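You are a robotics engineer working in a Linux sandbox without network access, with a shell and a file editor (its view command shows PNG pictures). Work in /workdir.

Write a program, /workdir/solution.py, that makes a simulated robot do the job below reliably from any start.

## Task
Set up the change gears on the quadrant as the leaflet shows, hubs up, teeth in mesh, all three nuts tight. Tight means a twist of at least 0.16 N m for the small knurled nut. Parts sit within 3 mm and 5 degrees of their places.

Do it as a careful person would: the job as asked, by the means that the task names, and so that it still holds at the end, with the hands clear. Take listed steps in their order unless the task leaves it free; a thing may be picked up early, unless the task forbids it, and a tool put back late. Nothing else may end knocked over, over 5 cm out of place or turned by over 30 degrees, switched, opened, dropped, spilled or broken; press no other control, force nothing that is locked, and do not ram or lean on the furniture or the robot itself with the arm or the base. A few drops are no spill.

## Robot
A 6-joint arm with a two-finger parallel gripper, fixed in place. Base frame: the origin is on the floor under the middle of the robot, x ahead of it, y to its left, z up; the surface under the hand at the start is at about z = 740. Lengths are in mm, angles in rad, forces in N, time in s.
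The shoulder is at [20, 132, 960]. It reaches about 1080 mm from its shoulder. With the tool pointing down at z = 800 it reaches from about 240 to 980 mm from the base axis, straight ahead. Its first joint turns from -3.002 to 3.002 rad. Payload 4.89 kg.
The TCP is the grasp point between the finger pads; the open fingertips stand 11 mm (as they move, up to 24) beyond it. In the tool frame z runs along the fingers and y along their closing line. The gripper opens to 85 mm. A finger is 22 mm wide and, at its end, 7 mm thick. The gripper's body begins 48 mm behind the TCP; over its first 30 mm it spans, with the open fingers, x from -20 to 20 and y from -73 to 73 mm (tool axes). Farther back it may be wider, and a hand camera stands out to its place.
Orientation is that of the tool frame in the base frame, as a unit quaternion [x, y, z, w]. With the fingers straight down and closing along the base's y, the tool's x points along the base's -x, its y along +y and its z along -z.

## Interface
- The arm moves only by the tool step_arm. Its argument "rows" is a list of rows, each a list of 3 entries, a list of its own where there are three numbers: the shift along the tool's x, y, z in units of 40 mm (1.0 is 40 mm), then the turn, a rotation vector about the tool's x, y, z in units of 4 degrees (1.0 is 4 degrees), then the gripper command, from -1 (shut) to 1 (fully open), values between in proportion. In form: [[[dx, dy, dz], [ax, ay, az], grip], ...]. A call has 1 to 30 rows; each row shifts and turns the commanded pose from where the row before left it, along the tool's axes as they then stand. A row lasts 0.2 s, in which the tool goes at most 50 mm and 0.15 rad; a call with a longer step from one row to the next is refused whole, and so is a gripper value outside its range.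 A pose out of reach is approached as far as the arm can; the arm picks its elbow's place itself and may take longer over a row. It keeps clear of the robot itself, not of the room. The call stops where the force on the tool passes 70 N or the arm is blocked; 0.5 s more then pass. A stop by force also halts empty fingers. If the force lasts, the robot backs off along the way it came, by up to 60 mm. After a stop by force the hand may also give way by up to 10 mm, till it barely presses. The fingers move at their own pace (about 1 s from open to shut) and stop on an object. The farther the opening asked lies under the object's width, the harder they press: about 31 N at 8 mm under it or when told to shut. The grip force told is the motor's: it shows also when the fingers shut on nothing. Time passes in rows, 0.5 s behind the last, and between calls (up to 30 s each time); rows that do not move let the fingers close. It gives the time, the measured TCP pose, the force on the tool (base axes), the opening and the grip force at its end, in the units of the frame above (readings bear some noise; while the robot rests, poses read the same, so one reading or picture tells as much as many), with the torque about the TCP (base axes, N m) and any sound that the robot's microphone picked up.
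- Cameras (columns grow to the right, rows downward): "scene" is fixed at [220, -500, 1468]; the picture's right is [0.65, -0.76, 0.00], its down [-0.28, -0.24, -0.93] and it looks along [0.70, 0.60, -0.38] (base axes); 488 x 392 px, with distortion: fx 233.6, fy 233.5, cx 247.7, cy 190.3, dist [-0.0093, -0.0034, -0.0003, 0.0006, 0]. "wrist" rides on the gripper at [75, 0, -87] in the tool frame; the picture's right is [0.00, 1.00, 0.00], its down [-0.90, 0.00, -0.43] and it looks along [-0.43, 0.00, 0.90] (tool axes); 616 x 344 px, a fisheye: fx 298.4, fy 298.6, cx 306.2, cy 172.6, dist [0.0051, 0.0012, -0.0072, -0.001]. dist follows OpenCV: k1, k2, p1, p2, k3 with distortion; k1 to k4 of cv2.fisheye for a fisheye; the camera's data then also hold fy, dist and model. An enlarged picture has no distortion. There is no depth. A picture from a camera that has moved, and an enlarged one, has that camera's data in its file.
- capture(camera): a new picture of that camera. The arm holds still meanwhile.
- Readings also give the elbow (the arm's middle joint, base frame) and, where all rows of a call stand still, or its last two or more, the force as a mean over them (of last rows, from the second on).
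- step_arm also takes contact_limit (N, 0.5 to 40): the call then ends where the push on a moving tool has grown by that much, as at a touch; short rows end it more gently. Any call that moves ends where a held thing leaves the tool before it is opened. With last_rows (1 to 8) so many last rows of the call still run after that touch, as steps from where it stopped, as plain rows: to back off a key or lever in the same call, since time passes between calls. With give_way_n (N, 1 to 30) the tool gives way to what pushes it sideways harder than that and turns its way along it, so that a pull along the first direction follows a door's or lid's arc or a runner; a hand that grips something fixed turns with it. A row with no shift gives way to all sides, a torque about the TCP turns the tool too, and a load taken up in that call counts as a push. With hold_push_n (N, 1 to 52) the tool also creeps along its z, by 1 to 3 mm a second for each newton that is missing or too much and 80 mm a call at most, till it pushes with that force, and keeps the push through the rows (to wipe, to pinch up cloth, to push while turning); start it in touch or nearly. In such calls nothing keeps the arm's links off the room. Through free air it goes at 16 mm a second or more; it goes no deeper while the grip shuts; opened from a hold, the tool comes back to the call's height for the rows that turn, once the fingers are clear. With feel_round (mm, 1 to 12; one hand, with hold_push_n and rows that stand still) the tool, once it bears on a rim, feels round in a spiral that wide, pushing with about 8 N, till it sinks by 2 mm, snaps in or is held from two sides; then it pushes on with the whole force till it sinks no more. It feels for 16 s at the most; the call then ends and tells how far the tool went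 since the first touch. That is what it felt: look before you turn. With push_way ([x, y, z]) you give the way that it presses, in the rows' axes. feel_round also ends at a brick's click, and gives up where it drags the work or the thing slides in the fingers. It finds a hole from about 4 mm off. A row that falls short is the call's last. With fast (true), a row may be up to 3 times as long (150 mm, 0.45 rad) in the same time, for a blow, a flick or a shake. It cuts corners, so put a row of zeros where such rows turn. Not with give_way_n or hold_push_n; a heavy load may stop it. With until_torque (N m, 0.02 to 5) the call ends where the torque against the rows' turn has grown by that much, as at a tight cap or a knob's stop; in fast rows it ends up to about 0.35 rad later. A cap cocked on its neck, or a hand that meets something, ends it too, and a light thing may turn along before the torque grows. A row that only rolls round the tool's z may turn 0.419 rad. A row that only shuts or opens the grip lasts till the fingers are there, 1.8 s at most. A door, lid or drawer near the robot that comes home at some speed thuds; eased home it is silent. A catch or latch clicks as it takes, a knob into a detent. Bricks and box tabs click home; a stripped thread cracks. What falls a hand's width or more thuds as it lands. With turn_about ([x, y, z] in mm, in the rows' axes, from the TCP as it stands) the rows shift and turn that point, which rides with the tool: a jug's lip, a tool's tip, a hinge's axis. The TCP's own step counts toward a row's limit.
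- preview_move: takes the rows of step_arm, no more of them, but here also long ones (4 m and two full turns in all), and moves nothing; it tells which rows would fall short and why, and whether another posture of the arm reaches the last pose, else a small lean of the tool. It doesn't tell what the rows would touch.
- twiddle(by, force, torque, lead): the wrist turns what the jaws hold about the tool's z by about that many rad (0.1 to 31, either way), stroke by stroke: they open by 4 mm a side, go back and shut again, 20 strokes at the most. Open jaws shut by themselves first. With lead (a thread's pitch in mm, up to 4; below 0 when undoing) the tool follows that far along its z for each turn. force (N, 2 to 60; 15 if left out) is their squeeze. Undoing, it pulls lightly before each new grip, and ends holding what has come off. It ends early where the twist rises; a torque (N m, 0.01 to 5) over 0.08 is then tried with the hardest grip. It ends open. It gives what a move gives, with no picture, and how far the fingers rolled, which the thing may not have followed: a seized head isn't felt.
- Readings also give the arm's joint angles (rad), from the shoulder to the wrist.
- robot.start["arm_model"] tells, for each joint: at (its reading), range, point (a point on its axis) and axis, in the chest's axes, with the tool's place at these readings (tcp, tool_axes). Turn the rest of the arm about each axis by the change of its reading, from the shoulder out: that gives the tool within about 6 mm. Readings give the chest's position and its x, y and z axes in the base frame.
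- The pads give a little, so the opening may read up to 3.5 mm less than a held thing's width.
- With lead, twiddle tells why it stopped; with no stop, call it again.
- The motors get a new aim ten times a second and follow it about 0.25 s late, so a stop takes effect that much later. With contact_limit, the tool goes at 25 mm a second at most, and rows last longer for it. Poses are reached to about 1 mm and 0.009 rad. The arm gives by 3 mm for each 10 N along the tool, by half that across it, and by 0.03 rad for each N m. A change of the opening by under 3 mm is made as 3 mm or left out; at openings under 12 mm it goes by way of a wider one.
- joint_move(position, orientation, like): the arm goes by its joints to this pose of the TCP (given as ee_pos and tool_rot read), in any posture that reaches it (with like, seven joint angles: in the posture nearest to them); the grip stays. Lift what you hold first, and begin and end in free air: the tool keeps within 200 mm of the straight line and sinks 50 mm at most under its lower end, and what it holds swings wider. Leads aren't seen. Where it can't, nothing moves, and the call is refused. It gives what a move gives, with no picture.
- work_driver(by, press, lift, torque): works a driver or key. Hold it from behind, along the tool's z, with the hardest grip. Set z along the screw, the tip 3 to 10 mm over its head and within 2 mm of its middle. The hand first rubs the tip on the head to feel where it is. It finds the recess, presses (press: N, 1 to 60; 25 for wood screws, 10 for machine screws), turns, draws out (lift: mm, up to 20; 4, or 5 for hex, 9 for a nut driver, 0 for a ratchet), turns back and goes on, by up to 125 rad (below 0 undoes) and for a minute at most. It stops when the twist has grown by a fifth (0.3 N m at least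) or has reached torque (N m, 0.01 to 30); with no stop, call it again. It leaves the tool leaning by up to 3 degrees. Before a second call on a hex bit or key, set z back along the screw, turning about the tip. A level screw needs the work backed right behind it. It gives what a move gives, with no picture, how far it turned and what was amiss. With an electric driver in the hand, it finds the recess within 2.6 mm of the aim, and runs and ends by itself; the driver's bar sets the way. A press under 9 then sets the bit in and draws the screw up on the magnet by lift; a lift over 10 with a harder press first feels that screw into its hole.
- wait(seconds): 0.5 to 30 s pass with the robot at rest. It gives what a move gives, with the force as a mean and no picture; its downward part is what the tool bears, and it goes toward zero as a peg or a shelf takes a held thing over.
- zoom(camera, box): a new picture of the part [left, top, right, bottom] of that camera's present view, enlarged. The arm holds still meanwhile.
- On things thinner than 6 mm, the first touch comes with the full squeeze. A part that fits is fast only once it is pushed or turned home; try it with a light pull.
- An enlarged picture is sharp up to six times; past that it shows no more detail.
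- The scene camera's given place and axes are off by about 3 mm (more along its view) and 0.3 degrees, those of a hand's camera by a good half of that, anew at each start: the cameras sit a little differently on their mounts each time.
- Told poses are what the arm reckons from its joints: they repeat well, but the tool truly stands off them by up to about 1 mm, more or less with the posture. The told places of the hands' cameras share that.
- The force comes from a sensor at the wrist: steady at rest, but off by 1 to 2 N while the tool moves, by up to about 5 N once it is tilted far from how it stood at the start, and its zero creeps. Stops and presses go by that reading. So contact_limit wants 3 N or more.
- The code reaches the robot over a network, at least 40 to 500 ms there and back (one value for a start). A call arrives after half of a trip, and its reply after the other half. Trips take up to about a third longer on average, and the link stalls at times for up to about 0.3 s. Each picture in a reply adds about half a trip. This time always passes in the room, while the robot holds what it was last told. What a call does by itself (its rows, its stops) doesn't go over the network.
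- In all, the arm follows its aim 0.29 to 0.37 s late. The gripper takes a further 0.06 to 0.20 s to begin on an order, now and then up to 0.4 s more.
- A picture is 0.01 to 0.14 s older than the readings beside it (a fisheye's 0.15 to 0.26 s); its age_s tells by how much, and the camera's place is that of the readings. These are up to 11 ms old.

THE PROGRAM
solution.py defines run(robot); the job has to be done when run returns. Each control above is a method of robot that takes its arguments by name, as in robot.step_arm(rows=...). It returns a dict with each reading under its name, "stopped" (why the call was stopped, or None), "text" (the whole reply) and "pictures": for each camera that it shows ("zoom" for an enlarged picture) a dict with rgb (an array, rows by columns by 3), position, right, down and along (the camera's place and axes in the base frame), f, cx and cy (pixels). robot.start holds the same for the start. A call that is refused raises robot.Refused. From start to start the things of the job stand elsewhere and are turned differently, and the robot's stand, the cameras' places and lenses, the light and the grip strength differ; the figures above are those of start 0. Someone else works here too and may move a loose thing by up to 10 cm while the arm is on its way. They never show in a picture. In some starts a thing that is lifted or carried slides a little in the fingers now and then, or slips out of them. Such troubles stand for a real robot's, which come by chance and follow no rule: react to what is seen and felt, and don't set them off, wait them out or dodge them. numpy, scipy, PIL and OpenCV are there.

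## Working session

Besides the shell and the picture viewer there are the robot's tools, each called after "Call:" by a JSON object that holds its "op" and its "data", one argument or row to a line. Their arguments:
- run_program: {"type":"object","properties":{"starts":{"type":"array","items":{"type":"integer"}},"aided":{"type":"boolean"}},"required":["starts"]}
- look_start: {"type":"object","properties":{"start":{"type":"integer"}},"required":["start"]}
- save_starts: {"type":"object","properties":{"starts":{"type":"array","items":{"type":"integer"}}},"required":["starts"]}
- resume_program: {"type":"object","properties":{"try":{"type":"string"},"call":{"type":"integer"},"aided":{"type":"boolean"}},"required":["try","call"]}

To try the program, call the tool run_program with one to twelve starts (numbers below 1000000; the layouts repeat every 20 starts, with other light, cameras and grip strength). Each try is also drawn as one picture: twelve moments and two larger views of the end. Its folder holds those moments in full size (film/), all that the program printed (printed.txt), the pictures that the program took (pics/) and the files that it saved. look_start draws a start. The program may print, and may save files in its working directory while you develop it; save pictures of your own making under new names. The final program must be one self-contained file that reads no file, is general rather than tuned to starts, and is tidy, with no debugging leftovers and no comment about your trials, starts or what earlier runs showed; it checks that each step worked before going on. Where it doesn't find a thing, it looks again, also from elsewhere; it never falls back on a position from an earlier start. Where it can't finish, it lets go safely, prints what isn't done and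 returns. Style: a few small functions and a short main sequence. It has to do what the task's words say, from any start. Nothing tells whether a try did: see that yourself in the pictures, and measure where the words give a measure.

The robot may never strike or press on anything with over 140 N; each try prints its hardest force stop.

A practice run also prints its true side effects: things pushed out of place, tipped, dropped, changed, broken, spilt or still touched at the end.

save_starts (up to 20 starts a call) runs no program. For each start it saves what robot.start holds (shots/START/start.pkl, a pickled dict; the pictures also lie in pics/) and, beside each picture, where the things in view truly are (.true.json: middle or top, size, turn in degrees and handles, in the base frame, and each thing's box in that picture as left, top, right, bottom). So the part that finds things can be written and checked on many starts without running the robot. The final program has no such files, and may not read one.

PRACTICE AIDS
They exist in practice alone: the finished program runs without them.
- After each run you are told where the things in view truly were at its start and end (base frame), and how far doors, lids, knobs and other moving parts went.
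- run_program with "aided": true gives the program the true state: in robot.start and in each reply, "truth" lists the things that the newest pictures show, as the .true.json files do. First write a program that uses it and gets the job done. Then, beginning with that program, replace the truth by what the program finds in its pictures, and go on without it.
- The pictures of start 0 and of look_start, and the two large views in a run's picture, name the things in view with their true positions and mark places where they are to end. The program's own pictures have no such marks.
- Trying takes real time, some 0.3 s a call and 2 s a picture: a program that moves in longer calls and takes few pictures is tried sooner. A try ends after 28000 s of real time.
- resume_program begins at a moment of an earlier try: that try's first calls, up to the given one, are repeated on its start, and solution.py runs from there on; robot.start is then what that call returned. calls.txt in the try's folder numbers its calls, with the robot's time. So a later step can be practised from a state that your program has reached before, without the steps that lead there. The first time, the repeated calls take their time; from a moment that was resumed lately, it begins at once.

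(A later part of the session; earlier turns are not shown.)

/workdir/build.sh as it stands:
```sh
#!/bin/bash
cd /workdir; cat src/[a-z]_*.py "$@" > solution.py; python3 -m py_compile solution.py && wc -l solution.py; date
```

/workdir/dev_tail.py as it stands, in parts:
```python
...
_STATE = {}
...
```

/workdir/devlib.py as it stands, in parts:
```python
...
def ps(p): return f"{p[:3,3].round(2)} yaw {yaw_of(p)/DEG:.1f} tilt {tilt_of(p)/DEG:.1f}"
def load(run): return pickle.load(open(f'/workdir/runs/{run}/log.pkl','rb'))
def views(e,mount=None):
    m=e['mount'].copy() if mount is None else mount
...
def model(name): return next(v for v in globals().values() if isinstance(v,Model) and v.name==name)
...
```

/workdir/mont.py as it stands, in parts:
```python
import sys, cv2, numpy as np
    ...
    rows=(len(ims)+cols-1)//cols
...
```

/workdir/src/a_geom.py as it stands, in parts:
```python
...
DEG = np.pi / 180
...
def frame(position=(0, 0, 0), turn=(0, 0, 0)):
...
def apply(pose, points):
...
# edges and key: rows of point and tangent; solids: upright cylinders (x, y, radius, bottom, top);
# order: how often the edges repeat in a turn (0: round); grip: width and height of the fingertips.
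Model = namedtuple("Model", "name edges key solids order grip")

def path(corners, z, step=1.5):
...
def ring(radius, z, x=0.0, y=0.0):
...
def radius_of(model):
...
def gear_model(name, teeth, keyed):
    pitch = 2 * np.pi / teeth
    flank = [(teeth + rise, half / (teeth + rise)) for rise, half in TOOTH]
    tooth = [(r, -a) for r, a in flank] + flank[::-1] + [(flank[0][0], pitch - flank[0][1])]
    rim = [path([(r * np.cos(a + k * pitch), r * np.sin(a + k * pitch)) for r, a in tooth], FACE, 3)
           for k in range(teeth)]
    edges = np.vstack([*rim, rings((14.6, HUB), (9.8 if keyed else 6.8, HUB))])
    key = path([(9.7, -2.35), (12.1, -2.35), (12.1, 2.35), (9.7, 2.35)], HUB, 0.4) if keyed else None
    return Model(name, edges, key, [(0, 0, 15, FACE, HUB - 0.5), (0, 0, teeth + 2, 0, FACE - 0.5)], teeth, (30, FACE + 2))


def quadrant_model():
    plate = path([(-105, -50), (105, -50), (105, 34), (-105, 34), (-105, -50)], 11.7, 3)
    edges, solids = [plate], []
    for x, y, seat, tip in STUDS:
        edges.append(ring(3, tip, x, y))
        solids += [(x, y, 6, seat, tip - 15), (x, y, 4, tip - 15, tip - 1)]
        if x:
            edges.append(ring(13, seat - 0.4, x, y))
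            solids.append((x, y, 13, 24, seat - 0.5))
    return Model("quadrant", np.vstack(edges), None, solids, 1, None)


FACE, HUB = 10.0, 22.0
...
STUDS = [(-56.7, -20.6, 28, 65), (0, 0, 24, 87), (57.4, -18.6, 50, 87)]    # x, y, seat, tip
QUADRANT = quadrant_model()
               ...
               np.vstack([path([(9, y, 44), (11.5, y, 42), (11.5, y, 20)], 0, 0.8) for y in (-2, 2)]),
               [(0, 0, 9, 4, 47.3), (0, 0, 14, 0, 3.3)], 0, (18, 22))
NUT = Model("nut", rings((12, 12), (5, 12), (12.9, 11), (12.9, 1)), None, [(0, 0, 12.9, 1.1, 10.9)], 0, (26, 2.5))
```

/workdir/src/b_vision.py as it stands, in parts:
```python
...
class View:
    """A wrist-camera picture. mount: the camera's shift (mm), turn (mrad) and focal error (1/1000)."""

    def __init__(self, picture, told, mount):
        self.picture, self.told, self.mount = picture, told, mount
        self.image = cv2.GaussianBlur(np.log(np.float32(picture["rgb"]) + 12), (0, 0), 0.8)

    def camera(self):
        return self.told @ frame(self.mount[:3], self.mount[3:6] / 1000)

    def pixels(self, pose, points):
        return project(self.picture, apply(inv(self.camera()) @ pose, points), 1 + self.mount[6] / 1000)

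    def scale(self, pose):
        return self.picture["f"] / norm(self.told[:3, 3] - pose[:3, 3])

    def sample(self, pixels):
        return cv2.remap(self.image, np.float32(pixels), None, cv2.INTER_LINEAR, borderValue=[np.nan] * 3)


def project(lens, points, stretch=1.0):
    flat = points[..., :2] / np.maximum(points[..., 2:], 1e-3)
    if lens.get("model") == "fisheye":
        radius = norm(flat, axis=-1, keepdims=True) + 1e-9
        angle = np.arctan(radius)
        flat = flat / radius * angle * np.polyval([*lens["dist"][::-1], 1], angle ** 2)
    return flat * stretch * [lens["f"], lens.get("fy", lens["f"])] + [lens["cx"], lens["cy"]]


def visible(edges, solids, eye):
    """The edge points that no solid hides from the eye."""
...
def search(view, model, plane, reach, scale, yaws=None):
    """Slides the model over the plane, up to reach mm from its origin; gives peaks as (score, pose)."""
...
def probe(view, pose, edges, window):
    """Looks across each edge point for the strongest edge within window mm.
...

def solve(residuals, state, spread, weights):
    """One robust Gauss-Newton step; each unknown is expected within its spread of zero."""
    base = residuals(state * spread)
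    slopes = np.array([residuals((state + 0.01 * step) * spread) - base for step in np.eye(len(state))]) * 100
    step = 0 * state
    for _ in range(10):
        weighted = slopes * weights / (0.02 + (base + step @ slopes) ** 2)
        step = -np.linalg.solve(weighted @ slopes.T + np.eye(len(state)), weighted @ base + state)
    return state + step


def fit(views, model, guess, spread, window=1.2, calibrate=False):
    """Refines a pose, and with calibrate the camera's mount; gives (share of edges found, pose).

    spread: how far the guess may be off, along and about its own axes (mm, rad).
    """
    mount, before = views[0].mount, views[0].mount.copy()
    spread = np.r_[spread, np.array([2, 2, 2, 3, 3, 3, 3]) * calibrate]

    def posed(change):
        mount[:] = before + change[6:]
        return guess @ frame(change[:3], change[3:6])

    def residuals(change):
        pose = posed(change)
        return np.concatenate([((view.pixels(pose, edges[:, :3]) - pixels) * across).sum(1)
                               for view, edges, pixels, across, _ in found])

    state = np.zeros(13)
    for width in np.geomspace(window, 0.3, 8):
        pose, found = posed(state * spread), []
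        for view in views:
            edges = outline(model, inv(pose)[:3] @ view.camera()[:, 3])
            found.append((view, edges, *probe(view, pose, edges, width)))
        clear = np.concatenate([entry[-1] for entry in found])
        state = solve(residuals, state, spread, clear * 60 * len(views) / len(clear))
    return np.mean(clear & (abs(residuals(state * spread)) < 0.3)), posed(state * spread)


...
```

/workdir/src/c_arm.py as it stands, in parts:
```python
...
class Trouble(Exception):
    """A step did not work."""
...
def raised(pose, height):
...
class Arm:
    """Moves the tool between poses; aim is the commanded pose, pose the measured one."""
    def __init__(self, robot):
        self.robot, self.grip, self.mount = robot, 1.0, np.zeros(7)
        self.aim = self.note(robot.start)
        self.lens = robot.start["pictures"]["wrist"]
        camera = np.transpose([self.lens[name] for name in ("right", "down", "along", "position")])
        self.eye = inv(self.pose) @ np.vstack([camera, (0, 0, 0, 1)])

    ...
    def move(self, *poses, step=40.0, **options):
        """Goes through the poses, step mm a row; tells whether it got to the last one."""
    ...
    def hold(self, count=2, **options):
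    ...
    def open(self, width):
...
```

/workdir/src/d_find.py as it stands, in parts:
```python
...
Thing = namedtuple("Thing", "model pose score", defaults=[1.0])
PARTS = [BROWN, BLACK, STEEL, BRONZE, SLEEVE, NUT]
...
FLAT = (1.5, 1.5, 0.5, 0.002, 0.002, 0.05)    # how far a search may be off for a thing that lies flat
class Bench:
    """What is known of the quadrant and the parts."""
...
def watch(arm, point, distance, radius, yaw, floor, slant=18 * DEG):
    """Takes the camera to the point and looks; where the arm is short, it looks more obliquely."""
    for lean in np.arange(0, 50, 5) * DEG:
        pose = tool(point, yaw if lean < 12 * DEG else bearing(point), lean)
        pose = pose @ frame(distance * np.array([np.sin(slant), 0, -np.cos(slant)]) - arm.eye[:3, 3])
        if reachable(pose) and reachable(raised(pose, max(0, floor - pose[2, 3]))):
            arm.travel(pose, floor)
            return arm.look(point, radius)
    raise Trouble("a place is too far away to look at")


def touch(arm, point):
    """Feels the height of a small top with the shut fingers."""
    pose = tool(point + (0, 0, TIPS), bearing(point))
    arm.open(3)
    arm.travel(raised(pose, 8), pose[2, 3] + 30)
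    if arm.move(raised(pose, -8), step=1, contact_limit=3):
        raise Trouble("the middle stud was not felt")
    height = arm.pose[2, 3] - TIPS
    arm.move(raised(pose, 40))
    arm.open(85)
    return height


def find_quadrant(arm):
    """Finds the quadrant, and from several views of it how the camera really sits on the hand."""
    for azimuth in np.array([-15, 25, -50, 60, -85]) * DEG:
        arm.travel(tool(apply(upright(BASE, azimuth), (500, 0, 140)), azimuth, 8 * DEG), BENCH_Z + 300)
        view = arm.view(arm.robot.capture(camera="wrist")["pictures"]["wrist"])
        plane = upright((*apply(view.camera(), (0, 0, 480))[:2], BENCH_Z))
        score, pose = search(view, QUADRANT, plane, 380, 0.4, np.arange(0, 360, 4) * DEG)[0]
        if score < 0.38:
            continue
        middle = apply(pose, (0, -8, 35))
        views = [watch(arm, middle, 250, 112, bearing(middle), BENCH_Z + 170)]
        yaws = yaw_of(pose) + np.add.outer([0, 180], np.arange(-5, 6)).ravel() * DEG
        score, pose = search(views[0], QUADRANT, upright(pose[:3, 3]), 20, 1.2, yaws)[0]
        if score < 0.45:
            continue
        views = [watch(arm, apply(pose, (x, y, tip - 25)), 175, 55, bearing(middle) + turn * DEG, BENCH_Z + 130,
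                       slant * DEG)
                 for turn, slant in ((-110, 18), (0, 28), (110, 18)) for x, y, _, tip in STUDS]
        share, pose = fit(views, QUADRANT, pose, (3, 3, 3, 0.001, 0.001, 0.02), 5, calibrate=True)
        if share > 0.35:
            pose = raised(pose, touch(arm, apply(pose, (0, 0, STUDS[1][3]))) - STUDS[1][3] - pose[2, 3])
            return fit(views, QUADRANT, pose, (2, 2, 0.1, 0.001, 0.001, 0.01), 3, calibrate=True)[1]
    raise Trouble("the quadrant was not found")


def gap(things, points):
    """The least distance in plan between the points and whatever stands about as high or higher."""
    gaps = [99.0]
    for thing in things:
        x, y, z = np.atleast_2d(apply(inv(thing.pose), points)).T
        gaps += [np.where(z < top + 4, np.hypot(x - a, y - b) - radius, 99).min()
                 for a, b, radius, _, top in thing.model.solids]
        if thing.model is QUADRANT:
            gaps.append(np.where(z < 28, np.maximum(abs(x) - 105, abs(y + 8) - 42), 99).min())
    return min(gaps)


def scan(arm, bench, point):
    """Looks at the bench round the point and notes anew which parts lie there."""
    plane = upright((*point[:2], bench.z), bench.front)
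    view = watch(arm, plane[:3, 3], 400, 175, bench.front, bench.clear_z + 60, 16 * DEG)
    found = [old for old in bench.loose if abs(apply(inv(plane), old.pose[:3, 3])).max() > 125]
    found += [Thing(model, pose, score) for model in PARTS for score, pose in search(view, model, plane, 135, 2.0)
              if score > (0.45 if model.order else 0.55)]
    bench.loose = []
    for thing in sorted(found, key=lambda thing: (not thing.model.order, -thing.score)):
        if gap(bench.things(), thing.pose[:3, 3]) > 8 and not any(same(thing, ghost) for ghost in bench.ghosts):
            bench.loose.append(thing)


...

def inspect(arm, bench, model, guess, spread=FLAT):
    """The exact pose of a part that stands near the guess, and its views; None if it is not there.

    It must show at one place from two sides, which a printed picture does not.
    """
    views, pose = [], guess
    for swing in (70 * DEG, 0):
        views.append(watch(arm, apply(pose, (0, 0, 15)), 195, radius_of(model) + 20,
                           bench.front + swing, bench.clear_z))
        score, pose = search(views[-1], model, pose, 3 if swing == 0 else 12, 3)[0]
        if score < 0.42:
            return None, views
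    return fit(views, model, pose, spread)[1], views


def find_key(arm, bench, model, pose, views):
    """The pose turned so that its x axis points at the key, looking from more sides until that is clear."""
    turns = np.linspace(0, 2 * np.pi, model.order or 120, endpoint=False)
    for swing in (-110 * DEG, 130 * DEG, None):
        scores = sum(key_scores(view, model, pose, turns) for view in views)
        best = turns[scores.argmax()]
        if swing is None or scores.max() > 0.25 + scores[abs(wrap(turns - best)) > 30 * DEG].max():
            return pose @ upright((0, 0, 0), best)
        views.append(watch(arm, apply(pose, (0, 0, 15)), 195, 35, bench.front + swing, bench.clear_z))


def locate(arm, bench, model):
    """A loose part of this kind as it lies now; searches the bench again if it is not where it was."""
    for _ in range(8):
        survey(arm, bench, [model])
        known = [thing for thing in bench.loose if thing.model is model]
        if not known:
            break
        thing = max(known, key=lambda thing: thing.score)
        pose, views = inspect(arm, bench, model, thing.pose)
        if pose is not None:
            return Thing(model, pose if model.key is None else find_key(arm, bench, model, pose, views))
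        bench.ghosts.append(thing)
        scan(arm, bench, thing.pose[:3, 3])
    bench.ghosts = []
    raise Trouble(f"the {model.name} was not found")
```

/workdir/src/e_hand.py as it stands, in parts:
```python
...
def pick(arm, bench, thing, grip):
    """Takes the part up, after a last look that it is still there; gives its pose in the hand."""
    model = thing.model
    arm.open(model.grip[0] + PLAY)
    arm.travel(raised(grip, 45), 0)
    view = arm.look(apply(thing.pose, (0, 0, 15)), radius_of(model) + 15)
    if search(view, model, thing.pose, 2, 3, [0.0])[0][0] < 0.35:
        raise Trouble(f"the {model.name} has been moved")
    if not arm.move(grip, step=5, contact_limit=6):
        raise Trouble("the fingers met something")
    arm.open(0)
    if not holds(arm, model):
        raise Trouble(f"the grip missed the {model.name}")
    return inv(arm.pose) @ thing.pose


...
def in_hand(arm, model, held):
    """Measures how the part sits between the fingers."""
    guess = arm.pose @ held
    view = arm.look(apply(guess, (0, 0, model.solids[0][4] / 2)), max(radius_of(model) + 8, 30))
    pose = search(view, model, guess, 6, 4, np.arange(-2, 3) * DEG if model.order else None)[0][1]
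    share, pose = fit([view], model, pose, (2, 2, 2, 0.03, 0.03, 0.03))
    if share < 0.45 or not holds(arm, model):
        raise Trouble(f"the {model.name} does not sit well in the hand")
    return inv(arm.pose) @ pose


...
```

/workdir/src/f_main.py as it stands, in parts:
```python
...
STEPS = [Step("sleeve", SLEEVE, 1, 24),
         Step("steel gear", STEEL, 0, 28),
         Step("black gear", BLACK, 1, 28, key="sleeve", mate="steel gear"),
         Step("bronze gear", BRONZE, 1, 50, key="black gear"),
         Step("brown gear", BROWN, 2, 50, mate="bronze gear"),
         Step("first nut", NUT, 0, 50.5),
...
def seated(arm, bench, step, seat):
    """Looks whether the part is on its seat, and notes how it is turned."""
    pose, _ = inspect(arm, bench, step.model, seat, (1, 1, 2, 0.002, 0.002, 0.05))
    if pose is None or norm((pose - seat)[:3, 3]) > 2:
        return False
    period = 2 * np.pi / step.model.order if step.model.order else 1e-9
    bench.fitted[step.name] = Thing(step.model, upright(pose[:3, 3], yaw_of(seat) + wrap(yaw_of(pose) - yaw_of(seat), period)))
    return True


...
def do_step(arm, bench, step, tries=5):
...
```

View /workdir/v/q0.png

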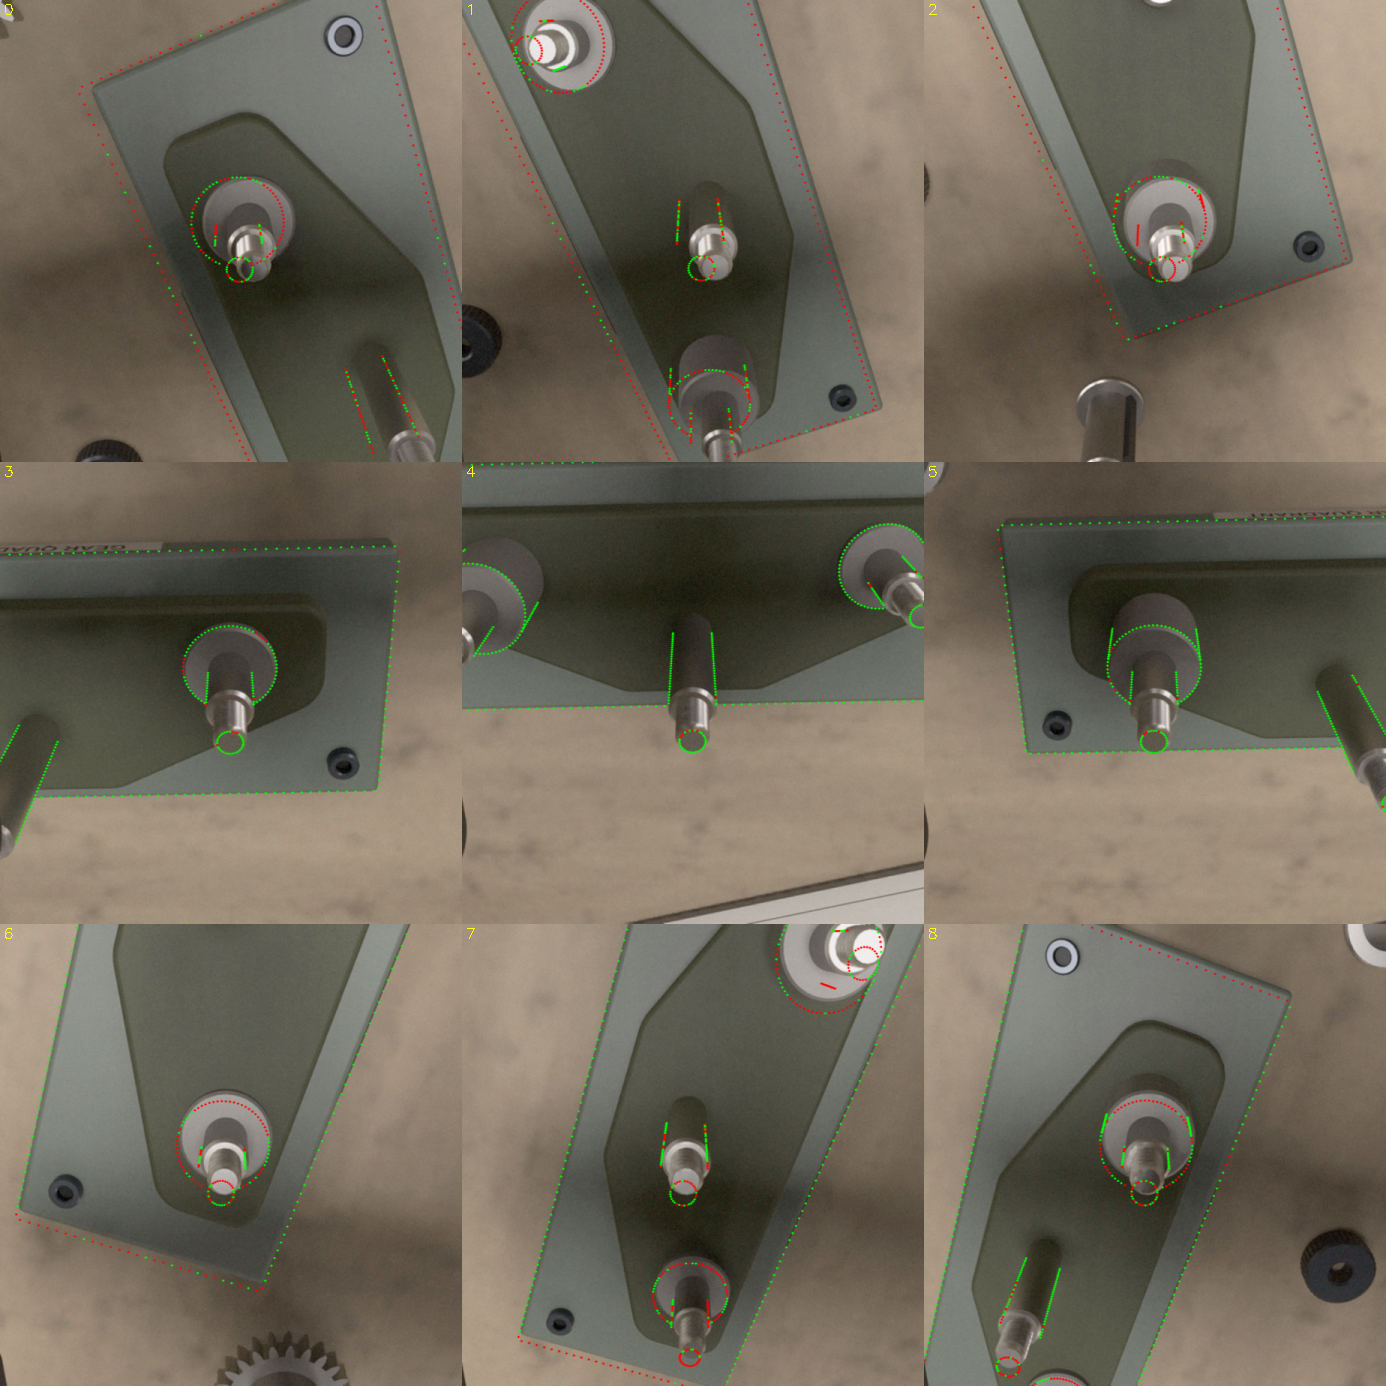

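View /workdir/v/a.png

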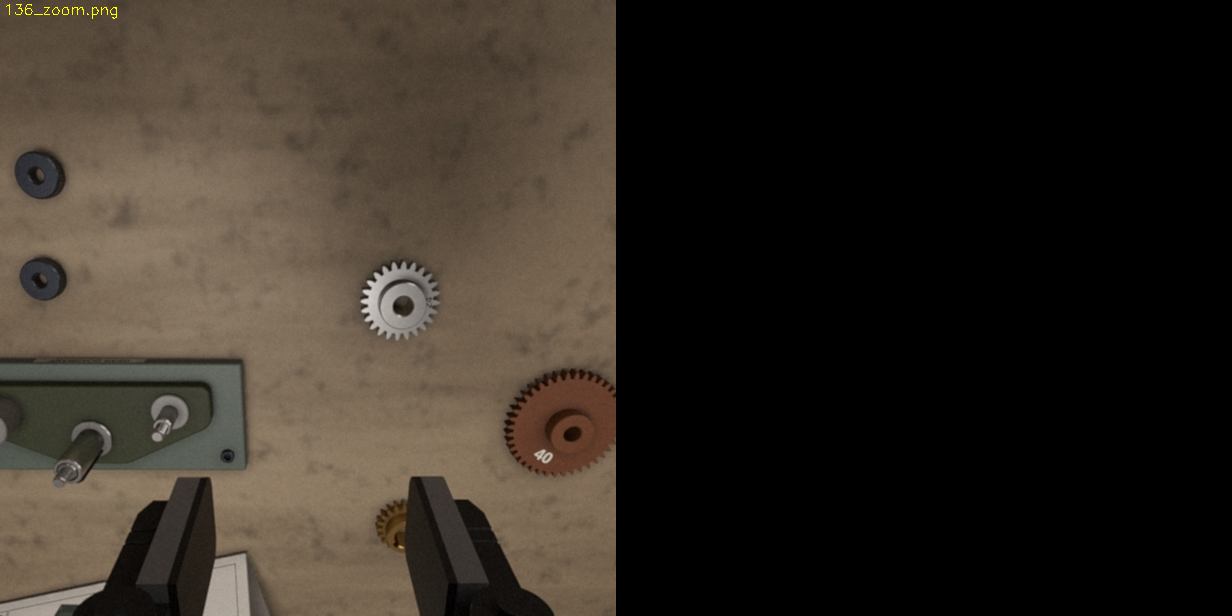

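```bash
cd /workdir && ls runs/009_start42/pics | grep png | tr '\n' ' ' | cut -c1-1500; grep -n zoom runs/009_start42/calls.txt | awk -F: '{print NR":"$1}' | tr '\n' ' ' | cut -c1-600
```

```text
000_scene.png 000_wrist.png 002_wrist.png 005_zoom.png 008_zoom.png 010_zoom.png 013_zoom.png 016_zoom.png 018_zoom.png 021_zoom.png 024_zoom.png 026_zoom.png 029_zoom.png 032_wrist.png 035_wrist.png 038_zoom.png 041_zoom.png 043_zoom.png 046_zoom.png 049_zoom.png 051_zoom.png 054_zoom.png 057_zoom.png 059_zoom.png 062_zoom.png 071_zoom.png 074_zoom.png 076_zoom.png 079_zoom.png 081_zoom.png 084_zoom.png 086_zoom.png 089_zoom.png 091_zoom.png 094_zoom.png 096_zoom.png 100_zoom.png 104_zoom.png 108_zoom.png 121_zoom.png 124_zoom.png 126_zoom.png 128_zoom.png 132_zoom.png 136_zoom.png 138_zoom.png 141_zoom.png 144_zoom.png 150_zoom.png 162_zoom.png 164_zoom.png 167_zoom.png 169_zoom.png 171_zoom.png 174_zoom.png 176_zoom.png 178_zoom.png 181_zoom.png 183_zoom.png 185_zoom.png 188_zoom.png 190_zoom.png 192_zoom.png 197_zoom.png 199_zoom.png 201_zoom.png 204_zoom.png 206_zoom.png 208_zoom.png 210_zoom.png 213_zoom.png 215_zoom.png 217_zoom.png 219_zoom.png 222_zoom.png 224_zoom.png 226_zoom.png 228_zoom.png 232_zoom.png 235_zoom.png 239_zoom.png 242_zoom.png 244_zoom.png 247_zoom.png 249_zoom.png 251_zoom.png 253_zoom.png 256_zoom.png 258_zoom.png 260_zoom.png 262_zoom.png 264_zoom.png 267_zoom.png 269_zoom.png 271_zoom.png 273_zoom.png 275_zoom.png 278_zoom.png 280_zoom.png 282_zoom.png 284_zoom.png 288_zoom.png 291_zoom.png 293_zoom.png 295_zoom.png 297_zoom.png 300_zoom.png 302_zoom.png 304_zoom.png 306_zoom.png 309_zoom.png 312_zoom.png 314_zoom.png 316_zoom.png 318_zoom.png 
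1:4 2:6 3:8 4:10 5:12 6:14 7:16 8:18 9:20 10:22 11:28 12:30 13:32 14:34 15:36 16:38 17:40 18:42 19:44 20:46 21:53 22:55 23:57 24:59 25:61 26:63 27:65 28:67 29:69 30:71 31:73 32:76 33:79 34:83 35:94 36:96 37:98 38:100 39:103 40:107 41:109 42:111 43:114 44:119 45:130 46:132 47:134 48:136 49:138 50:140 51:142 52:144 53:146 54:148 55:150 56:152 57:154 58:156 59:160 60:162 61:164 62:166 63:168 64:170 65:172 66:174 67:176 68:178 69:180 70:182 71:184 72:186 73:188 74:191 75:194 76:197 77:200 78:202 79:204 80:206 81:208 82:210 83:212 84:214 85:216 86:218 87:220 88:222 89:224 90:226 91:228 92:230 93:23
```

```bash
cd /workdir && P=runs/009_start42/pics; python3 mont.py v/a.png 3 0.75 $P/164_zoom.png $P/167_zoom.png $P/169_zoom.png $P/171_zoom.png $P/150_zoom.png $P/162_zoom.png
```

```text
(no output)
```

View /workdir/v/a.png

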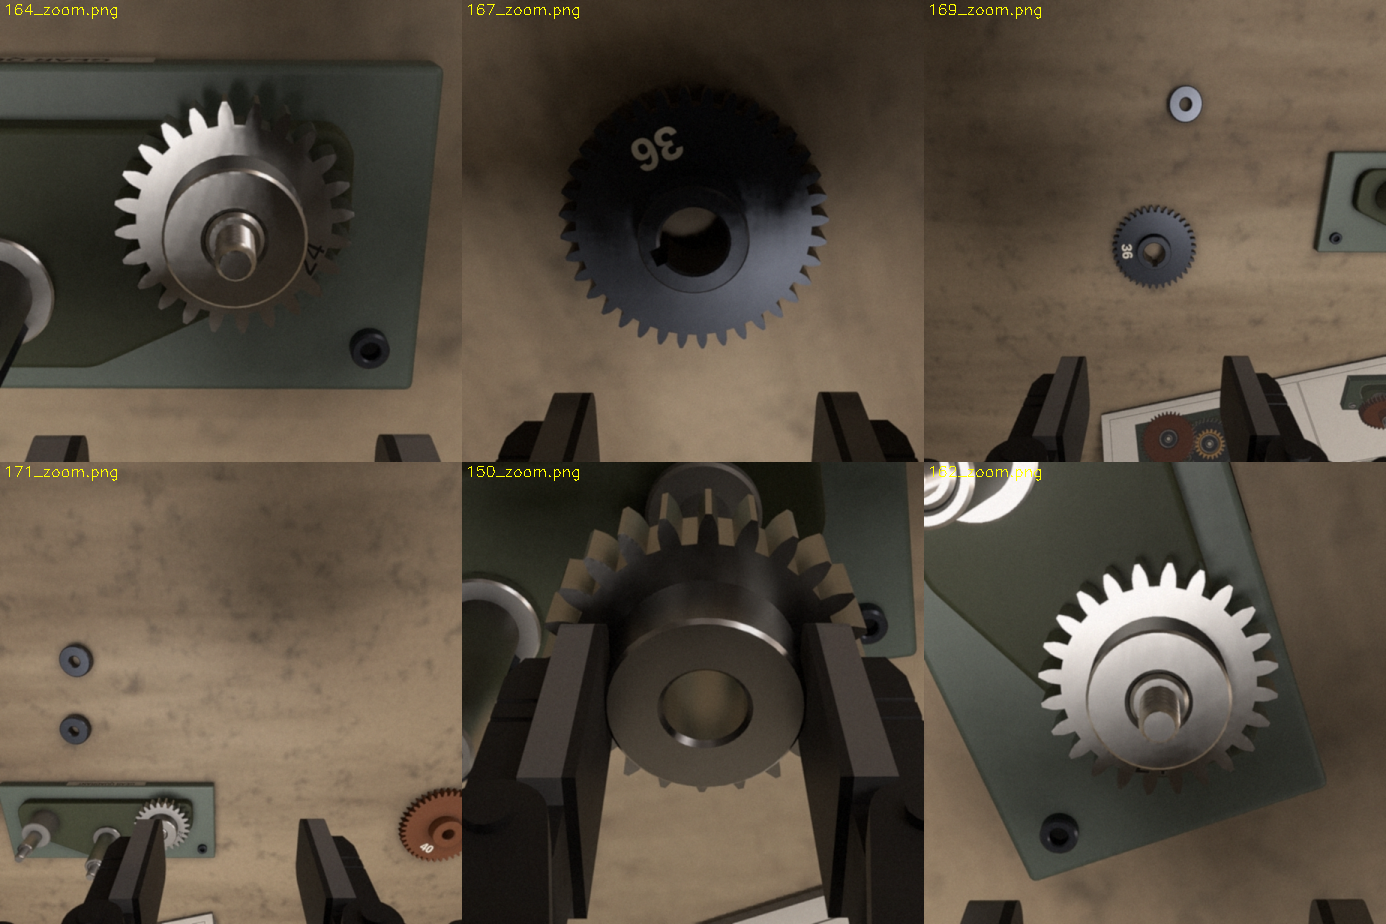

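```bash
cd /workdir && python3 - <<'E'
p='src/b_vision.py'; s=open(p).read()
s=s.replace("mount: the camera's shift (mm), turn (mrad) and focal error (1/1000).","mount: how far the camera is off its told place (mm) and axes (mrad).")
s=s.replace(", points), 1 + self.mount[6] / 1000)",", points))")
s=s.replace("def project(lens, points, stretch=1.0):","def project(lens, points):").replace("flat * stretch * [","flat * [")
s=s.replace("def solve(residuals, state, spread, weights):","def solve(residuals, state, spread, weights, noise):").replace("(0.02 + (base","(noise ** 2 + (base")
s=s.replace("np.array([2, 2, 2, 3, 3, 3, 3])","np.array([2, 2, 3, 4, 4, 4])").replace("np.zeros(13)","np.zeros(12)")
s=s.replace("clear * 60 * len(views) / len(clear))","clear * 60 * len(views) / len(clear), width / 2)")
s=s.replace("np.geomspace(window, 0.3, 8)","np.geomspace(window, 0.3, int(6 + window))")
s=s.replace("self.mount[3:6] / 1000","self.mount[3:] / 1000")
open(p,'w').write(s)
p='src/c_arm.py'; s=open(p).read()
s=s.replace("np.zeros(7)","np.zeros(6)")
open(p,'w').write(s)
E
cat > t2.py <<'E'
from devlib import *
for r in sorted(glob.glob('runs/00[5-9]*')):
    if not os.path.exists(r+'/log.pkl'): continue
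    L=load(r[5:])
    for i,e in enumerate(L):
        if e['kind']=='fit' and e['model']=='quadrant' and e['spread'][2]>1 and len(e['pics'])>=3:
            for w in (5,9):
                vs=views(e,np.zeros(6)); t=time.time()
                s,p=fit(vs,QUADRANT,e['guess'],(3,3,3,.002,.002,.02),w,True)
                print(r[5:],i,len(vs),w,round(s,2),ps(p),vs[0].mount,round(time.time()-t,1))
E
python3 t2.py
```

```text
Traceback (most recent call last):
  File "/workdir/t2.py", line 6, in <module>
    if e['kind']=='fit' and e['model']=='quadrant' and e['spread'][2]>1 and len(e['pics'])>=3:
       ~^^^^^^^^
TypeError: tuple indices must be integers or slices, not str
```

```bash
cd /workdir && sed -i "s/if e\['kind'\]=='fit' and/if isinstance(e,dict) and e['kind']=='fit' and/" t2.py && python3 t2.py
```

```text
006_start40 0 5 5 0.64 [589.42 310.47 738.98] yaw -90.2 tilt 0.1 [-0.56 -0.8  -3.39 -3.26 -0.5   4.36] 0.4
006_start40 0 5 9 0.64 [589.42 310.47 738.98] yaw -90.2 tilt 0.1 [-0.55 -0.8  -3.39 -3.26 -0.51  4.37] 0.5
006_start40 1 5 5 0.64 [589.42 310.46 738.13] yaw -90.2 tilt 0.1 [-0.54 -1.16 -2.61 -3.24 -0.59  4.37] 0.4
006_start40 1 5 9 0.63 [589.42 310.46 738.12] yaw -90.2 tilt 0.1 [-0.53 -1.16 -2.61 -3.24 -0.6   4.4 ] 0.5
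006_start41 0 5 5 0.55 [ 708.61 -338.92  739.4 ] yaw -134.9 tilt 0.1 [ 0.79 -0.26 -0.64 -0.85  0.9  -1.01] 0.4
006_start41 0 5 9 0.55 [ 708.61 -338.92  739.4 ] yaw -134.9 tilt 0.1 [ 0.81 -0.26 -0.65 -0.84  0.82 -0.91] 0.6
006_start41 1 5 5 0.55 [ 708.61 -338.92  739.03] yaw -134.9 tilt 0.1 [ 0.79 -0.42 -0.32 -0.86  0.94 -1.06] 0.5
006_start41 1 5 9 0.55 [ 708.61 -338.92  739.04] yaw -134.9 tilt 0.1 [ 0.78 -0.43 -0.32 -0.88  0.95 -1.04] 0.6
006_start41 2 5 5 0.54 [ 708.73 -338.98  739.96] yaw -134.7 tilt 0.1 [ 0.48 -0.11 -0.94 -1.4   2.37 -5.4 ] 0.4
006_start41 2 5 9 0.54 [ 708.73 -338.98  739.97] yaw -134.7 tilt 0.1 [ 0.46 -0.1  -0.94 -1.4   2.46 -5.51] 0.6
006_start41 3 5 5 0.54 [ 708.73 -338.97  739.86] yaw -134.7 tilt 0.1 [ 0.43 -0.17 -0.85 -1.47  2.61 -5.62] 0.4
006_start41 3 5 9 0.54 [ 708.73 -338.97  739.84] yaw -134.7 tilt 0.1 [ 0.45 -0.17 -0.83 -1.45  2.5  -5.46] 0.4
006_start46 0 5 5 0.56 [639.78 211.26 739.88] yaw -90.0 tilt 0.1 [ 0.86 -0.19 -0.28 -3.91 -2.16 -0.96] 0.3
006_start46 0 5 9 0.56 [639.78 211.26 739.88] yaw -90.0 tilt 0.1 [ 0.87 -0.19 -0.28 -3.93 -2.19 -0.91] 0.6
006_start46 1 5 5 0.56 [639.77 211.25 739.75] yaw -90.0 tilt 0.1 [ 0.87 -0.22 -0.14 -3.8  -2.2  -1.03] 0.5
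006_start46 1 5 9 0.56 [639.77 211.25 739.75] yaw -90.0 tilt 0.1 [ 0.86 -0.21 -0.14 -3.75 -2.13 -1.11] 0.5
006_start46 2 5 5 0.57 [639.7  211.3  740.12] yaw -89.8 tilt 0.1 [ 0.76 -0.5  -0.42 -5.15 -0.87 -4.66] 0.4
006_start46 2 5 9 0.57 [639.7  211.3  740.12] yaw -89.8 tilt 0.1 [ 0.76 -0.49 -0.42 -5.15 -0.9  -4.63] 0.7
006_start46 3 5 5 0.57 [639.7  211.29 739.99] yaw -89.8 tilt 0.1 [ 0.78 -0.53 -0.3  -5.08 -0.96 -4.65] 0.4
006_start46 3 5 9 0.57 [639.69 211.3  739.99] yaw -89.8 tilt 0.1 [ 0.78 -0.53 -0.29 -5.06 -0.96 -4.62] 0.6
006_start46 4 5 5 0.55 [639.83 211.31 739.64] yaw -89.9 tilt 0.1 [ 0.88 -0.02 -0.03 -2.64 -1.38 -2.45] 0.4
006_start46 4 5 9 0.55 [639.83 211.3  739.64] yaw -89.9 tilt 0.1 [ 0.88 -0.03 -0.03 -2.64 -1.37 -2.4 ] 0.5
006_start46 5 5 5 0.55 [639.82 211.3  739.44] yaw -89.9 tilt 0.1 [ 0.9  -0.06  0.16 -2.43 -1.44 -2.43] 0.4
006_start46 5 5 9 0.55 [639.82 211.3  739.43] yaw -89.9 tilt 0.1 [ 0.91 -0.03  0.18 -2.31 -1.46 -2.48] 0.6
007_start40 0 9 5 0.47 [589.55 310.7  738.33] yaw -90.0 tilt 0.1 [-0.77 -1.21 -2.66 -4.14  0.99  1.52] 0.7
007_start40 0 9 9 0.47 [589.55 310.7  738.33] yaw -90.0 tilt 0.1 [-0.77 -1.21 -2.65 -4.14  0.99  1.51] 1.2
008_start40 0 9 5 0.47 [589.47 310.69 739.63] yaw -90.0 tilt 0.0 [-0.76 -0.51 -3.91 -4.07  0.69  2.04] 0.7
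008_start40 0 9 9 0.47 [589.47 310.69 739.62] yaw -90.0 tilt 0.0 [-0.76 -0.51 -3.9  -4.04  0.69  2.03] 1.0
009_start42 0 9 5 0.44 [ 671.11 -445.18  738.42] yaw -135.1 tilt 0.2 [-1.73  1.44 -0.01 -2.91  2.9   2.83] 0.7
009_start42 0 9 9 0.44 [ 671.11 -445.18  738.4 ] yaw -135.1 tilt 0.2 [-1.73  1.44 -0.   -2.9   2.9   2.84] 1.1
009_start42 1 9 5 0.43 [ 670.98 -445.05  738.23] yaw -134.9 tilt 0.2 [-2.04  1.18  0.09 -3.96  4.78  0.94] 0.7
009_start42 1 9 9 0.43 [ 670.98 -445.05  738.23] yaw -134.9 tilt 0.2 [-2.04  1.17  0.1  -3.99  4.79  0.95] 1.0
```

```bash
cd /workdir && cat > t2.py <<'E'
from devlib import *
from scipy.optimize import least_squares
def build(q):
    x0,x1,y0,y1,zp, ax,ay,cx,cy,bx,by, rt,rc,zc,zta,ztc,zca = q
    g={}
    g['plate']=path([(x0,y0),(x1,y0),(x1,y1),(x0,y1),(x0,y0)],zp,3)[:, :]
    return g
sets=[('007_start40',0),('008_start40',0),('009_start42',0),('009_start42',1)]
for r,i in sets:
    e=load(r)[i]; vs=views(e,np.zeros(6))
    s,p=fit(vs,QUADRANT,e['guess'],(3,3,3,.002,.002,.02),5,True)
    print(r,ps(p))
    # per feature: own shift and size
    feats={}
    for k,(x,y,seat,tip) in enumerate(STUDS):
        feats['tip%d'%k]=(ring(3,tip,x,y),(x,y))
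        if x: feats['collar%d'%k]=(ring(13,seat-.4,x,y),(x,y))
    for n,(a,b) in dict(front=((-105,-50),(105,-50)),right=((105,-50),(105,34)),back=((105,34),(-105,34)),left=((-105,34),(-105,-50))).items():
        feats[n]=(path([a,b],11.7,3),None)
    for n,(E,c) in feats.items():
        F=[]
        for v in vs:
            ed=visible(E,QUADRANT.solids,inv(p)[:3]@v.camera()[:,3])
            if len(ed)==0: continue
            px,ac,cl=probe(v,p,ed,0.7); F.append((v,ed[cl],px[cl],ac[cl]))
        def res(d):
            out=[]
            for v,ed,px,ac in F:
                P=ed[:,:3]+d[:3]
                if c is not None: rad=ed[:,:2]-c; P[:,:2]+=d[3]*rad/norm(rad,axis=1,keepdims=True)
                out.append(((v.pixels(p,P)-px)*ac).sum(1))
            return np.r_[np.concatenate(out),0.02*d]
        o=least_squares(res,np.zeros(4),loss='soft_l1',f_scale=.1)
        print('   ',n,o.x,round(np.median(abs(o.fun)),2),len(o.fun))
E
python3 t2.py
```

```text
007_start40 [589.55 310.7  738.33] yaw -90.0 tilt 0.1
    tip0 [ 0.03 -0.04  0.24  0.04] 0.13 171
    collar0 [-0.01 -0.01  0.16 -0.01] 0.08 371
    tip1 [-0.04 -0.08 -0.02  0.07] 0.14 165
    tip2 [ 0.03 -0.22 -0.06  0.08] 0.22 106
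    collar2 [ 0.02 -0.01 -0.08  0.04] 0.07 289
    front [-3.24 -0.05 -0.58  0.  ] 0.22 376
    right [ 0.01 -0.13 -0.    0.  ] 0.07 105
    back [-0.48 -0.   -0.2   0.  ] 0.09 384
    left [-0.25 -2.3  -0.98  0.  ] 0.08 114
008_start40 [589.47 310.69 739.63] yaw -90.0 tilt 0.0
    tip0 [0.08 0.01 0.54 0.03] 0.11 170
    collar0 [ 0.04 -0.04  0.19 -0.04] 0.15 369
    tip1 [ 0.   -0.07  0.05  0.06] 0.17 167
    tip2 [ 0.04 -0.16  0.02  0.1 ] 0.19 107
    collar2 [ 0.05 -0.05 -0.07  0.05] 0.14 291
    front [-1.46 -0.01 -0.39  0.  ] 0.22 387
    right [-0.02 -0.04  0.23  0.  ] 0.05 105
    back [ 0.42  0.02 -0.27  0.  ] 0.05 379
    left [-0.11 -0.79 -0.42  0.  ] 0.06 112
009_start42 [ 671.11 -445.18  738.42] yaw -135.1 tilt 0.2
    tip0 [ 0.06 -0.07  0.14  0.05] 0.19 163
    collar0 [-0.06 -0.05 -0.05 -0.04] 0.18 348
    tip1 [-0.03 -0.09  0.2   0.11] 0.2 116
    tip2 [ 0.06 -0.05  0.18  0.06] 0.15 114
    collar2 [-0.07 -0.06  0.14 -0.02] 0.13 276
    front [-0.32  0.04 -0.28  0.  ] 0.2 381
    right [-0.08 -1.3  -0.01  0.  ] 0.09 99
    back [ 0.35 -0.04 -0.02  0.  ] 0.08 372
    left [-0.04 -1.08 -0.41  0.  ] 0.16 104
009_start42 [ 670.98 -445.05  738.23] yaw -134.9 tilt 0.2
    tip0 [ 0.02 -0.04  0.05  0.05] 0.15 168
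    collar0 [-0.16  0.02 -0.04 -0.05] 0.25 345
    tip1 [ 0.02 -0.09  0.26  0.14] 0.2 116
    tip2 [ 0.07 -0.05  0.28  0.05] 0.21 114
    collar2 [-0.08 -0.03  0.18 -0.03] 0.14 301
    front [-1.44  0.03 -0.36  0.  ] 0.22 360
    right [-0.22  3.48  0.14  0.  ] 0.1 99
    back [ 2.81 -0.1   0.16  0.  ] 0.07 377
    left [-0.19  0.18 -0.72  0.  ] 0.13 106
```

```bash
cd /workdir && cat > t2.py <<'E'
from devlib import *
key={'sleeve':'sleeve','steel gear':'steel','black gear':'black','bronze gear':'bronze','brown gear':'brown','nut':'nut'}
from collections import defaultdict
T=defaultdict(list);Fa=defaultdict(list)
for r in ['008_start40','009_start42']:
    L=load(r); n=0
    allt={}
    for e in L:
        if e['kind']=='scan':
            n+=1
            if n>14: break
            v=views(e)[0]; v.mount=v.mount[:6]; t0=time.time()
            for m in PARTS:
                for s,p in search(v,m,e['plane'],135,2.0):
                    d=[(norm(np.array(t['centre'][:2])-p[:2,3]),t['name']) for t in e['truth']]
                    dd,nm=min(d) if d else (99,'')
                    if dd<6 and key[m.name] in nm: T[m.name].append(round(float(s),2))
                    elif s>0.22: Fa[m.name].append((round(float(s),2),nm.split()[1] if dd<25 else '-'))
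print(time.time()-t0)
for m in PARTS: print(m.name,sorted(T[m.name]),'| false',sorted(Fa[m.name],reverse=True)[:14])
E
python3 t2.py
```

```text
3.604952096939087
brown gear [0.62, 0.63, 0.64] | false [(0.28, 'keyed'), (0.27, 'keyed'), (0.27, 'keyed'), (0.26, 'keyed'), (0.25, 'steel'), (0.24, 'steel'), (0.24, 'steel'), (0.24, 'keyed')]
black gear [0.38, 0.41, 0.46, 0.52, 0.55] | false [(0.33, 'fibre'), (0.33, 'fibre'), (0.3, 'fibre'), (0.27, 'keyed'), (0.27, 'keyed'), (0.24, 'knurled'), (0.24, 'knurled'), (0.24, 'knurled'), (0.24, 'knurled'), (0.23, 'knurled'), (0.23, 'knurled'), (0.23, 'knurled'), (0.23, 'knurled'), (0.23, 'keyed')]
steel gear [0.49, 0.76, 0.78, 0.8] | false [(0.38, 'fibre'), (0.37, 'fibre'), (0.34, 'fibre'), (0.31, 'keyed'), (0.3, 'keyed'), (0.3, '-'), (0.3, '-'), (0.3, '-'), (0.29, 'keyed'), (0.29, 'keyed'), (0.27, 'steel'), (0.27, 'knurled'), (0.27, 'knurled'), (0.26, 'knurled')]
bronze gear [0.55, 0.55, 0.67, 0.7] | false [(0.43, 'steel'), (0.41, 'steel'), (0.4, 'steel'), (0.39, 'keyed'), (0.36, 'keyed'), (0.33, 'knurled'), (0.33, 'keyed'), (0.32, 'sleeve'), (0.32, 'knurled'), (0.31, 'knurled'), (0.31, 'knurled'), (0.31, 'knurled'), (0.31, 'knurled'), (0.3, 'sleeve')]
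sleeve [0.45, 0.75, 0.93] | false [(0.61, 'sleeve'), (0.58, 'sleeve'), (0.56, 'knurled'), (0.55, '-'), (0.54, '-'), (0.54, '-'), (0.54, '-'), (0.52, '-'), (0.5, '-'), (0.5, '-'), (0.49, '-'), (0.49, '-'), (0.49, '-'), (0.48, '-')]
nut [0.79, 0.8, 0.85, 0.86, 0.87, 0.87, 0.87, 0.88, 0.88, 0.88, 0.9, 0.94, 0.96] | false [(0.76, '-'), (0.68, 'keyed'), (0.67, 'keyed'), (0.64, '-'), (0.63, '-'), (0.62, 'keyed'), (0.61, 'keyed'), (0.61, '-'), (0.6, 'keyed'), (0.6, '-'), (0.58, '-'), (0.57, 'fibre'), (0.57, '-'), (0.56, 'fibre')]
```

```bash
cd /workdir && ls shots/0 shots/0/pics; python3 - <<'E'
import json,glob,numpy as np
for s in range(20):
    T={}
    for f in glob.glob(f'shots/{s}/pics/*.true.json')+glob.glob(f'shots/{s}/*.true.json'):
        d=json.load(open(f)); d=d if isinstance(d,list) else d.get('things',d)
        for t in d: T[t['name']+str(t.get('centre',t.get('top')))]=t
    o=[t for t in T.values() if not any(k in t['name'] for k in('keyed','steel gear','fibre','knurled'))]
    print(s,[(t['name'],t.get('centre'),t.get('size'),t.get('yaw')) for t in o])
E
```

```text
shots/0:
pics
start.pkl

shots/0/pics:
000_scene.json
000_scene.png
000_scene.true.json
000_wrist.json
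000_wrist.png
000_wrist.true.json
0 []
1 []
2 []
3 []
4 []
5 []
6 []
7 []
8 []
9 []
10 []
11 [('leaflet', [909.0, 124.0, 873.0], [420.0, 193.0, 265.0], -91.0)]
12 []
13 []
14 [('leaflet', [950.0, 154.0, 873.0], [420.0, 193.0, 265.0], -96.0)]
15 []
16 []
17 []
18 []
19 []
```

```bash
cd /workdir && python3 - <<'E'
p='src/a_geom.py'; s=open(p).read()
s=s.replace('''# order: how often the edges repeat in a turn (0: round); grip: width and height of the fingertips.
Model = namedtuple("Model", "name edges key solids order grip")''','''# order: how often the edges repeat in a turn (0: round); grip: width and height of the fingertips;
# least: the lowest score that counts as a match.
Model = namedtuple("Model", "name edges key solids order grip least")''')
s=s.replace('''    return Model(name, edges, key, [(0, 0, 15, FACE, HUB - 0.5), (0, 0, teeth + 2, 0, FACE - 0.5)], teeth, (30, FACE + 2))''','''    solids = [(0, 0, 15, FACE, HUB - 0.5), (0, 0, teeth + 2, 0, FACE - 0.5)]
    return Model(name, edges, key, solids, teeth, (30, FACE + 2), 0.14 + 5.5 / teeth)''')
s=s.replace("solids, 1, None)","solids, 1, None, 0.38)").replace("0, (18, 22))","0, (18, 22), 0.5)").replace("0, (26, 2.5))","0, (26, 2.5), 0.58)")
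open(p,'w').write(s)

p='src/d_find.py'; s=open(p).read()
s=s.replace('''    """Takes the camera to the point and looks; where the arm is short, it looks more obliquely."""
''','''    """Opens the hand, takes the camera to the point and looks; where the arm is short, more obliquely."""
    arm.grip = 1.0
''')
s=s.replace("    arm.move(raised(pose, 40))\n    arm.open(85)\n","    arm.move(raised(pose, 40))\n")
s=s.replace("if score < 0.38:","if score < QUADRANT.least:")
s=s.replace("(3, 3, 3, 0.001, 0.001, 0.02), 5, calibrate=True)","(3, 3, 3, 0.002, 0.002, 0.02), 7, calibrate=True)").replace("(2, 2, 0.1, 0.001, 0.001, 0.01), 3,","(2, 2, 0.1, 0.002, 0.002, 0.01), 3,")
s=s.replace('''    found += [Thing(model, pose, score) for model in PARTS for score, pose in search(view, model, plane, 135, 2.0)
              if score > (0.45 if model.order else 0.55)]
''','''    found += [Thing(model, pose, score - model.least) for model in PARTS
              for score, pose in search(view, model, plane, 135, 2.0) if score > model.least]
''')
a=s.index('def inspect('); b=s.index('def find_key(')
s=s[:a]+'''def inspect(arm, bench, model, guess, distance, spread):
    """The exact pose of a part that stands near the guess, or None, and the views that show it.

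    It must show at one place from two sides, which a printed picture does not.
    """
    views, pose = [], guess
    for swing in np.array([70, 0, -70, 140]) * DEG:
        view = watch(arm, apply(pose, (0, 0, 15)), distance, radius_of(model) + 20, bench.front + swing, bench.clear_z)
        score, found = search(view, model, pose, 4 if views else 12, 3)[0]
        if score > model.least:
            views, pose = views + [view], found
        if len(views) == 2:
            return fit(views, model, pose, spread, 2)[1], views
        if score < model.least / 2:
            break
    return None, views


'''+s[b:]
s=s.replace("inspect(arm, bench, model, thing.pose)","inspect(arm, bench, model, thing.pose, 360, FLAT)")
open(p,'w').write(s)

p='src/e_hand.py'; s=open(p).read()
s=s.replace('''    if search(view, model, thing.pose, 2, 3, [0.0])[0][0] < 0.35:
        raise Trouble(f"the {model.name} has been moved")
    if not arm.move(grip, step=5, contact_limit=6):
''','''    score, pose = search(view, model, thing.pose, 4, 3, [0.0])[0]
    if score < 0.7 * model.least:
        raise Trouble(f"the {model.name} has been moved")
    pose = fit([view], model, pose, FLAT)[1]
    grip = frame((*(pose - thing.pose)[:2, 3], 0)) @ grip
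    if not arm.move(grip, step=5, contact_limit=6):
''').replace("return inv(arm.pose) @ thing.pose","return inv(arm.pose) @ pose")
open(p,'w').write(s)

p='src/f_main.py'; s=open(p).read()
s=s.replace("step.model, seat, (1, 1, 2,","step.model, seat, 195, (1, 1, 2,")
open(p,'w').write(s)
E
cat > mkstate.py <<'E'
import sys,pickle,base64,zlib,numpy as np
run,n,first=sys.argv[1],sys.argv[2],sys.argv[3]
b,mount,eye,lens,aim,grip=pickle.load(open(f'runs/{run}/state_{n}.pkl','rb'))
lens['rgb']=lens['rgb'].shape
blob=base64.b64encode(zlib.compress(pickle.dumps((b,mount,eye,lens,aim,grip)))).decode()
open('state.py','w').write(f'''
def _resume(robot):
    import pickle,base64,zlib
    b,mount,eye,lens,aim,grip=pickle.loads(zlib.decompress(base64.b64decode("{blob}")))
    lens['rgb']=np.zeros(lens['rgb'],np.uint8)
    arm=Arm.__new__(Arm); arm.robot,arm.mount,arm.eye,arm.lens,arm.aim,arm.grip=robot,mount,eye,lens,aim,grip
    _STATE['arm']=arm
    arm.hold()
    M={{m.name:m for m in PARTS}}
    bench=Bench(b['quadrant']); bench.loose=[Thing(M[n],p,s) for n,p,s in b['loose']]; bench.fitted={{k:Thing(M[n],p) for k,(n,p) in b['fitted'].items()}}
    return arm,bench
def run(robot):
    arm,bench=_resume(robot)
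    for step in STEPS[{first}]:
        do_step(arm,bench,step)
''')
E
./build.sh dev_tail.py
```

```text
831 solution.py
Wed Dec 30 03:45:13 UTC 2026
```

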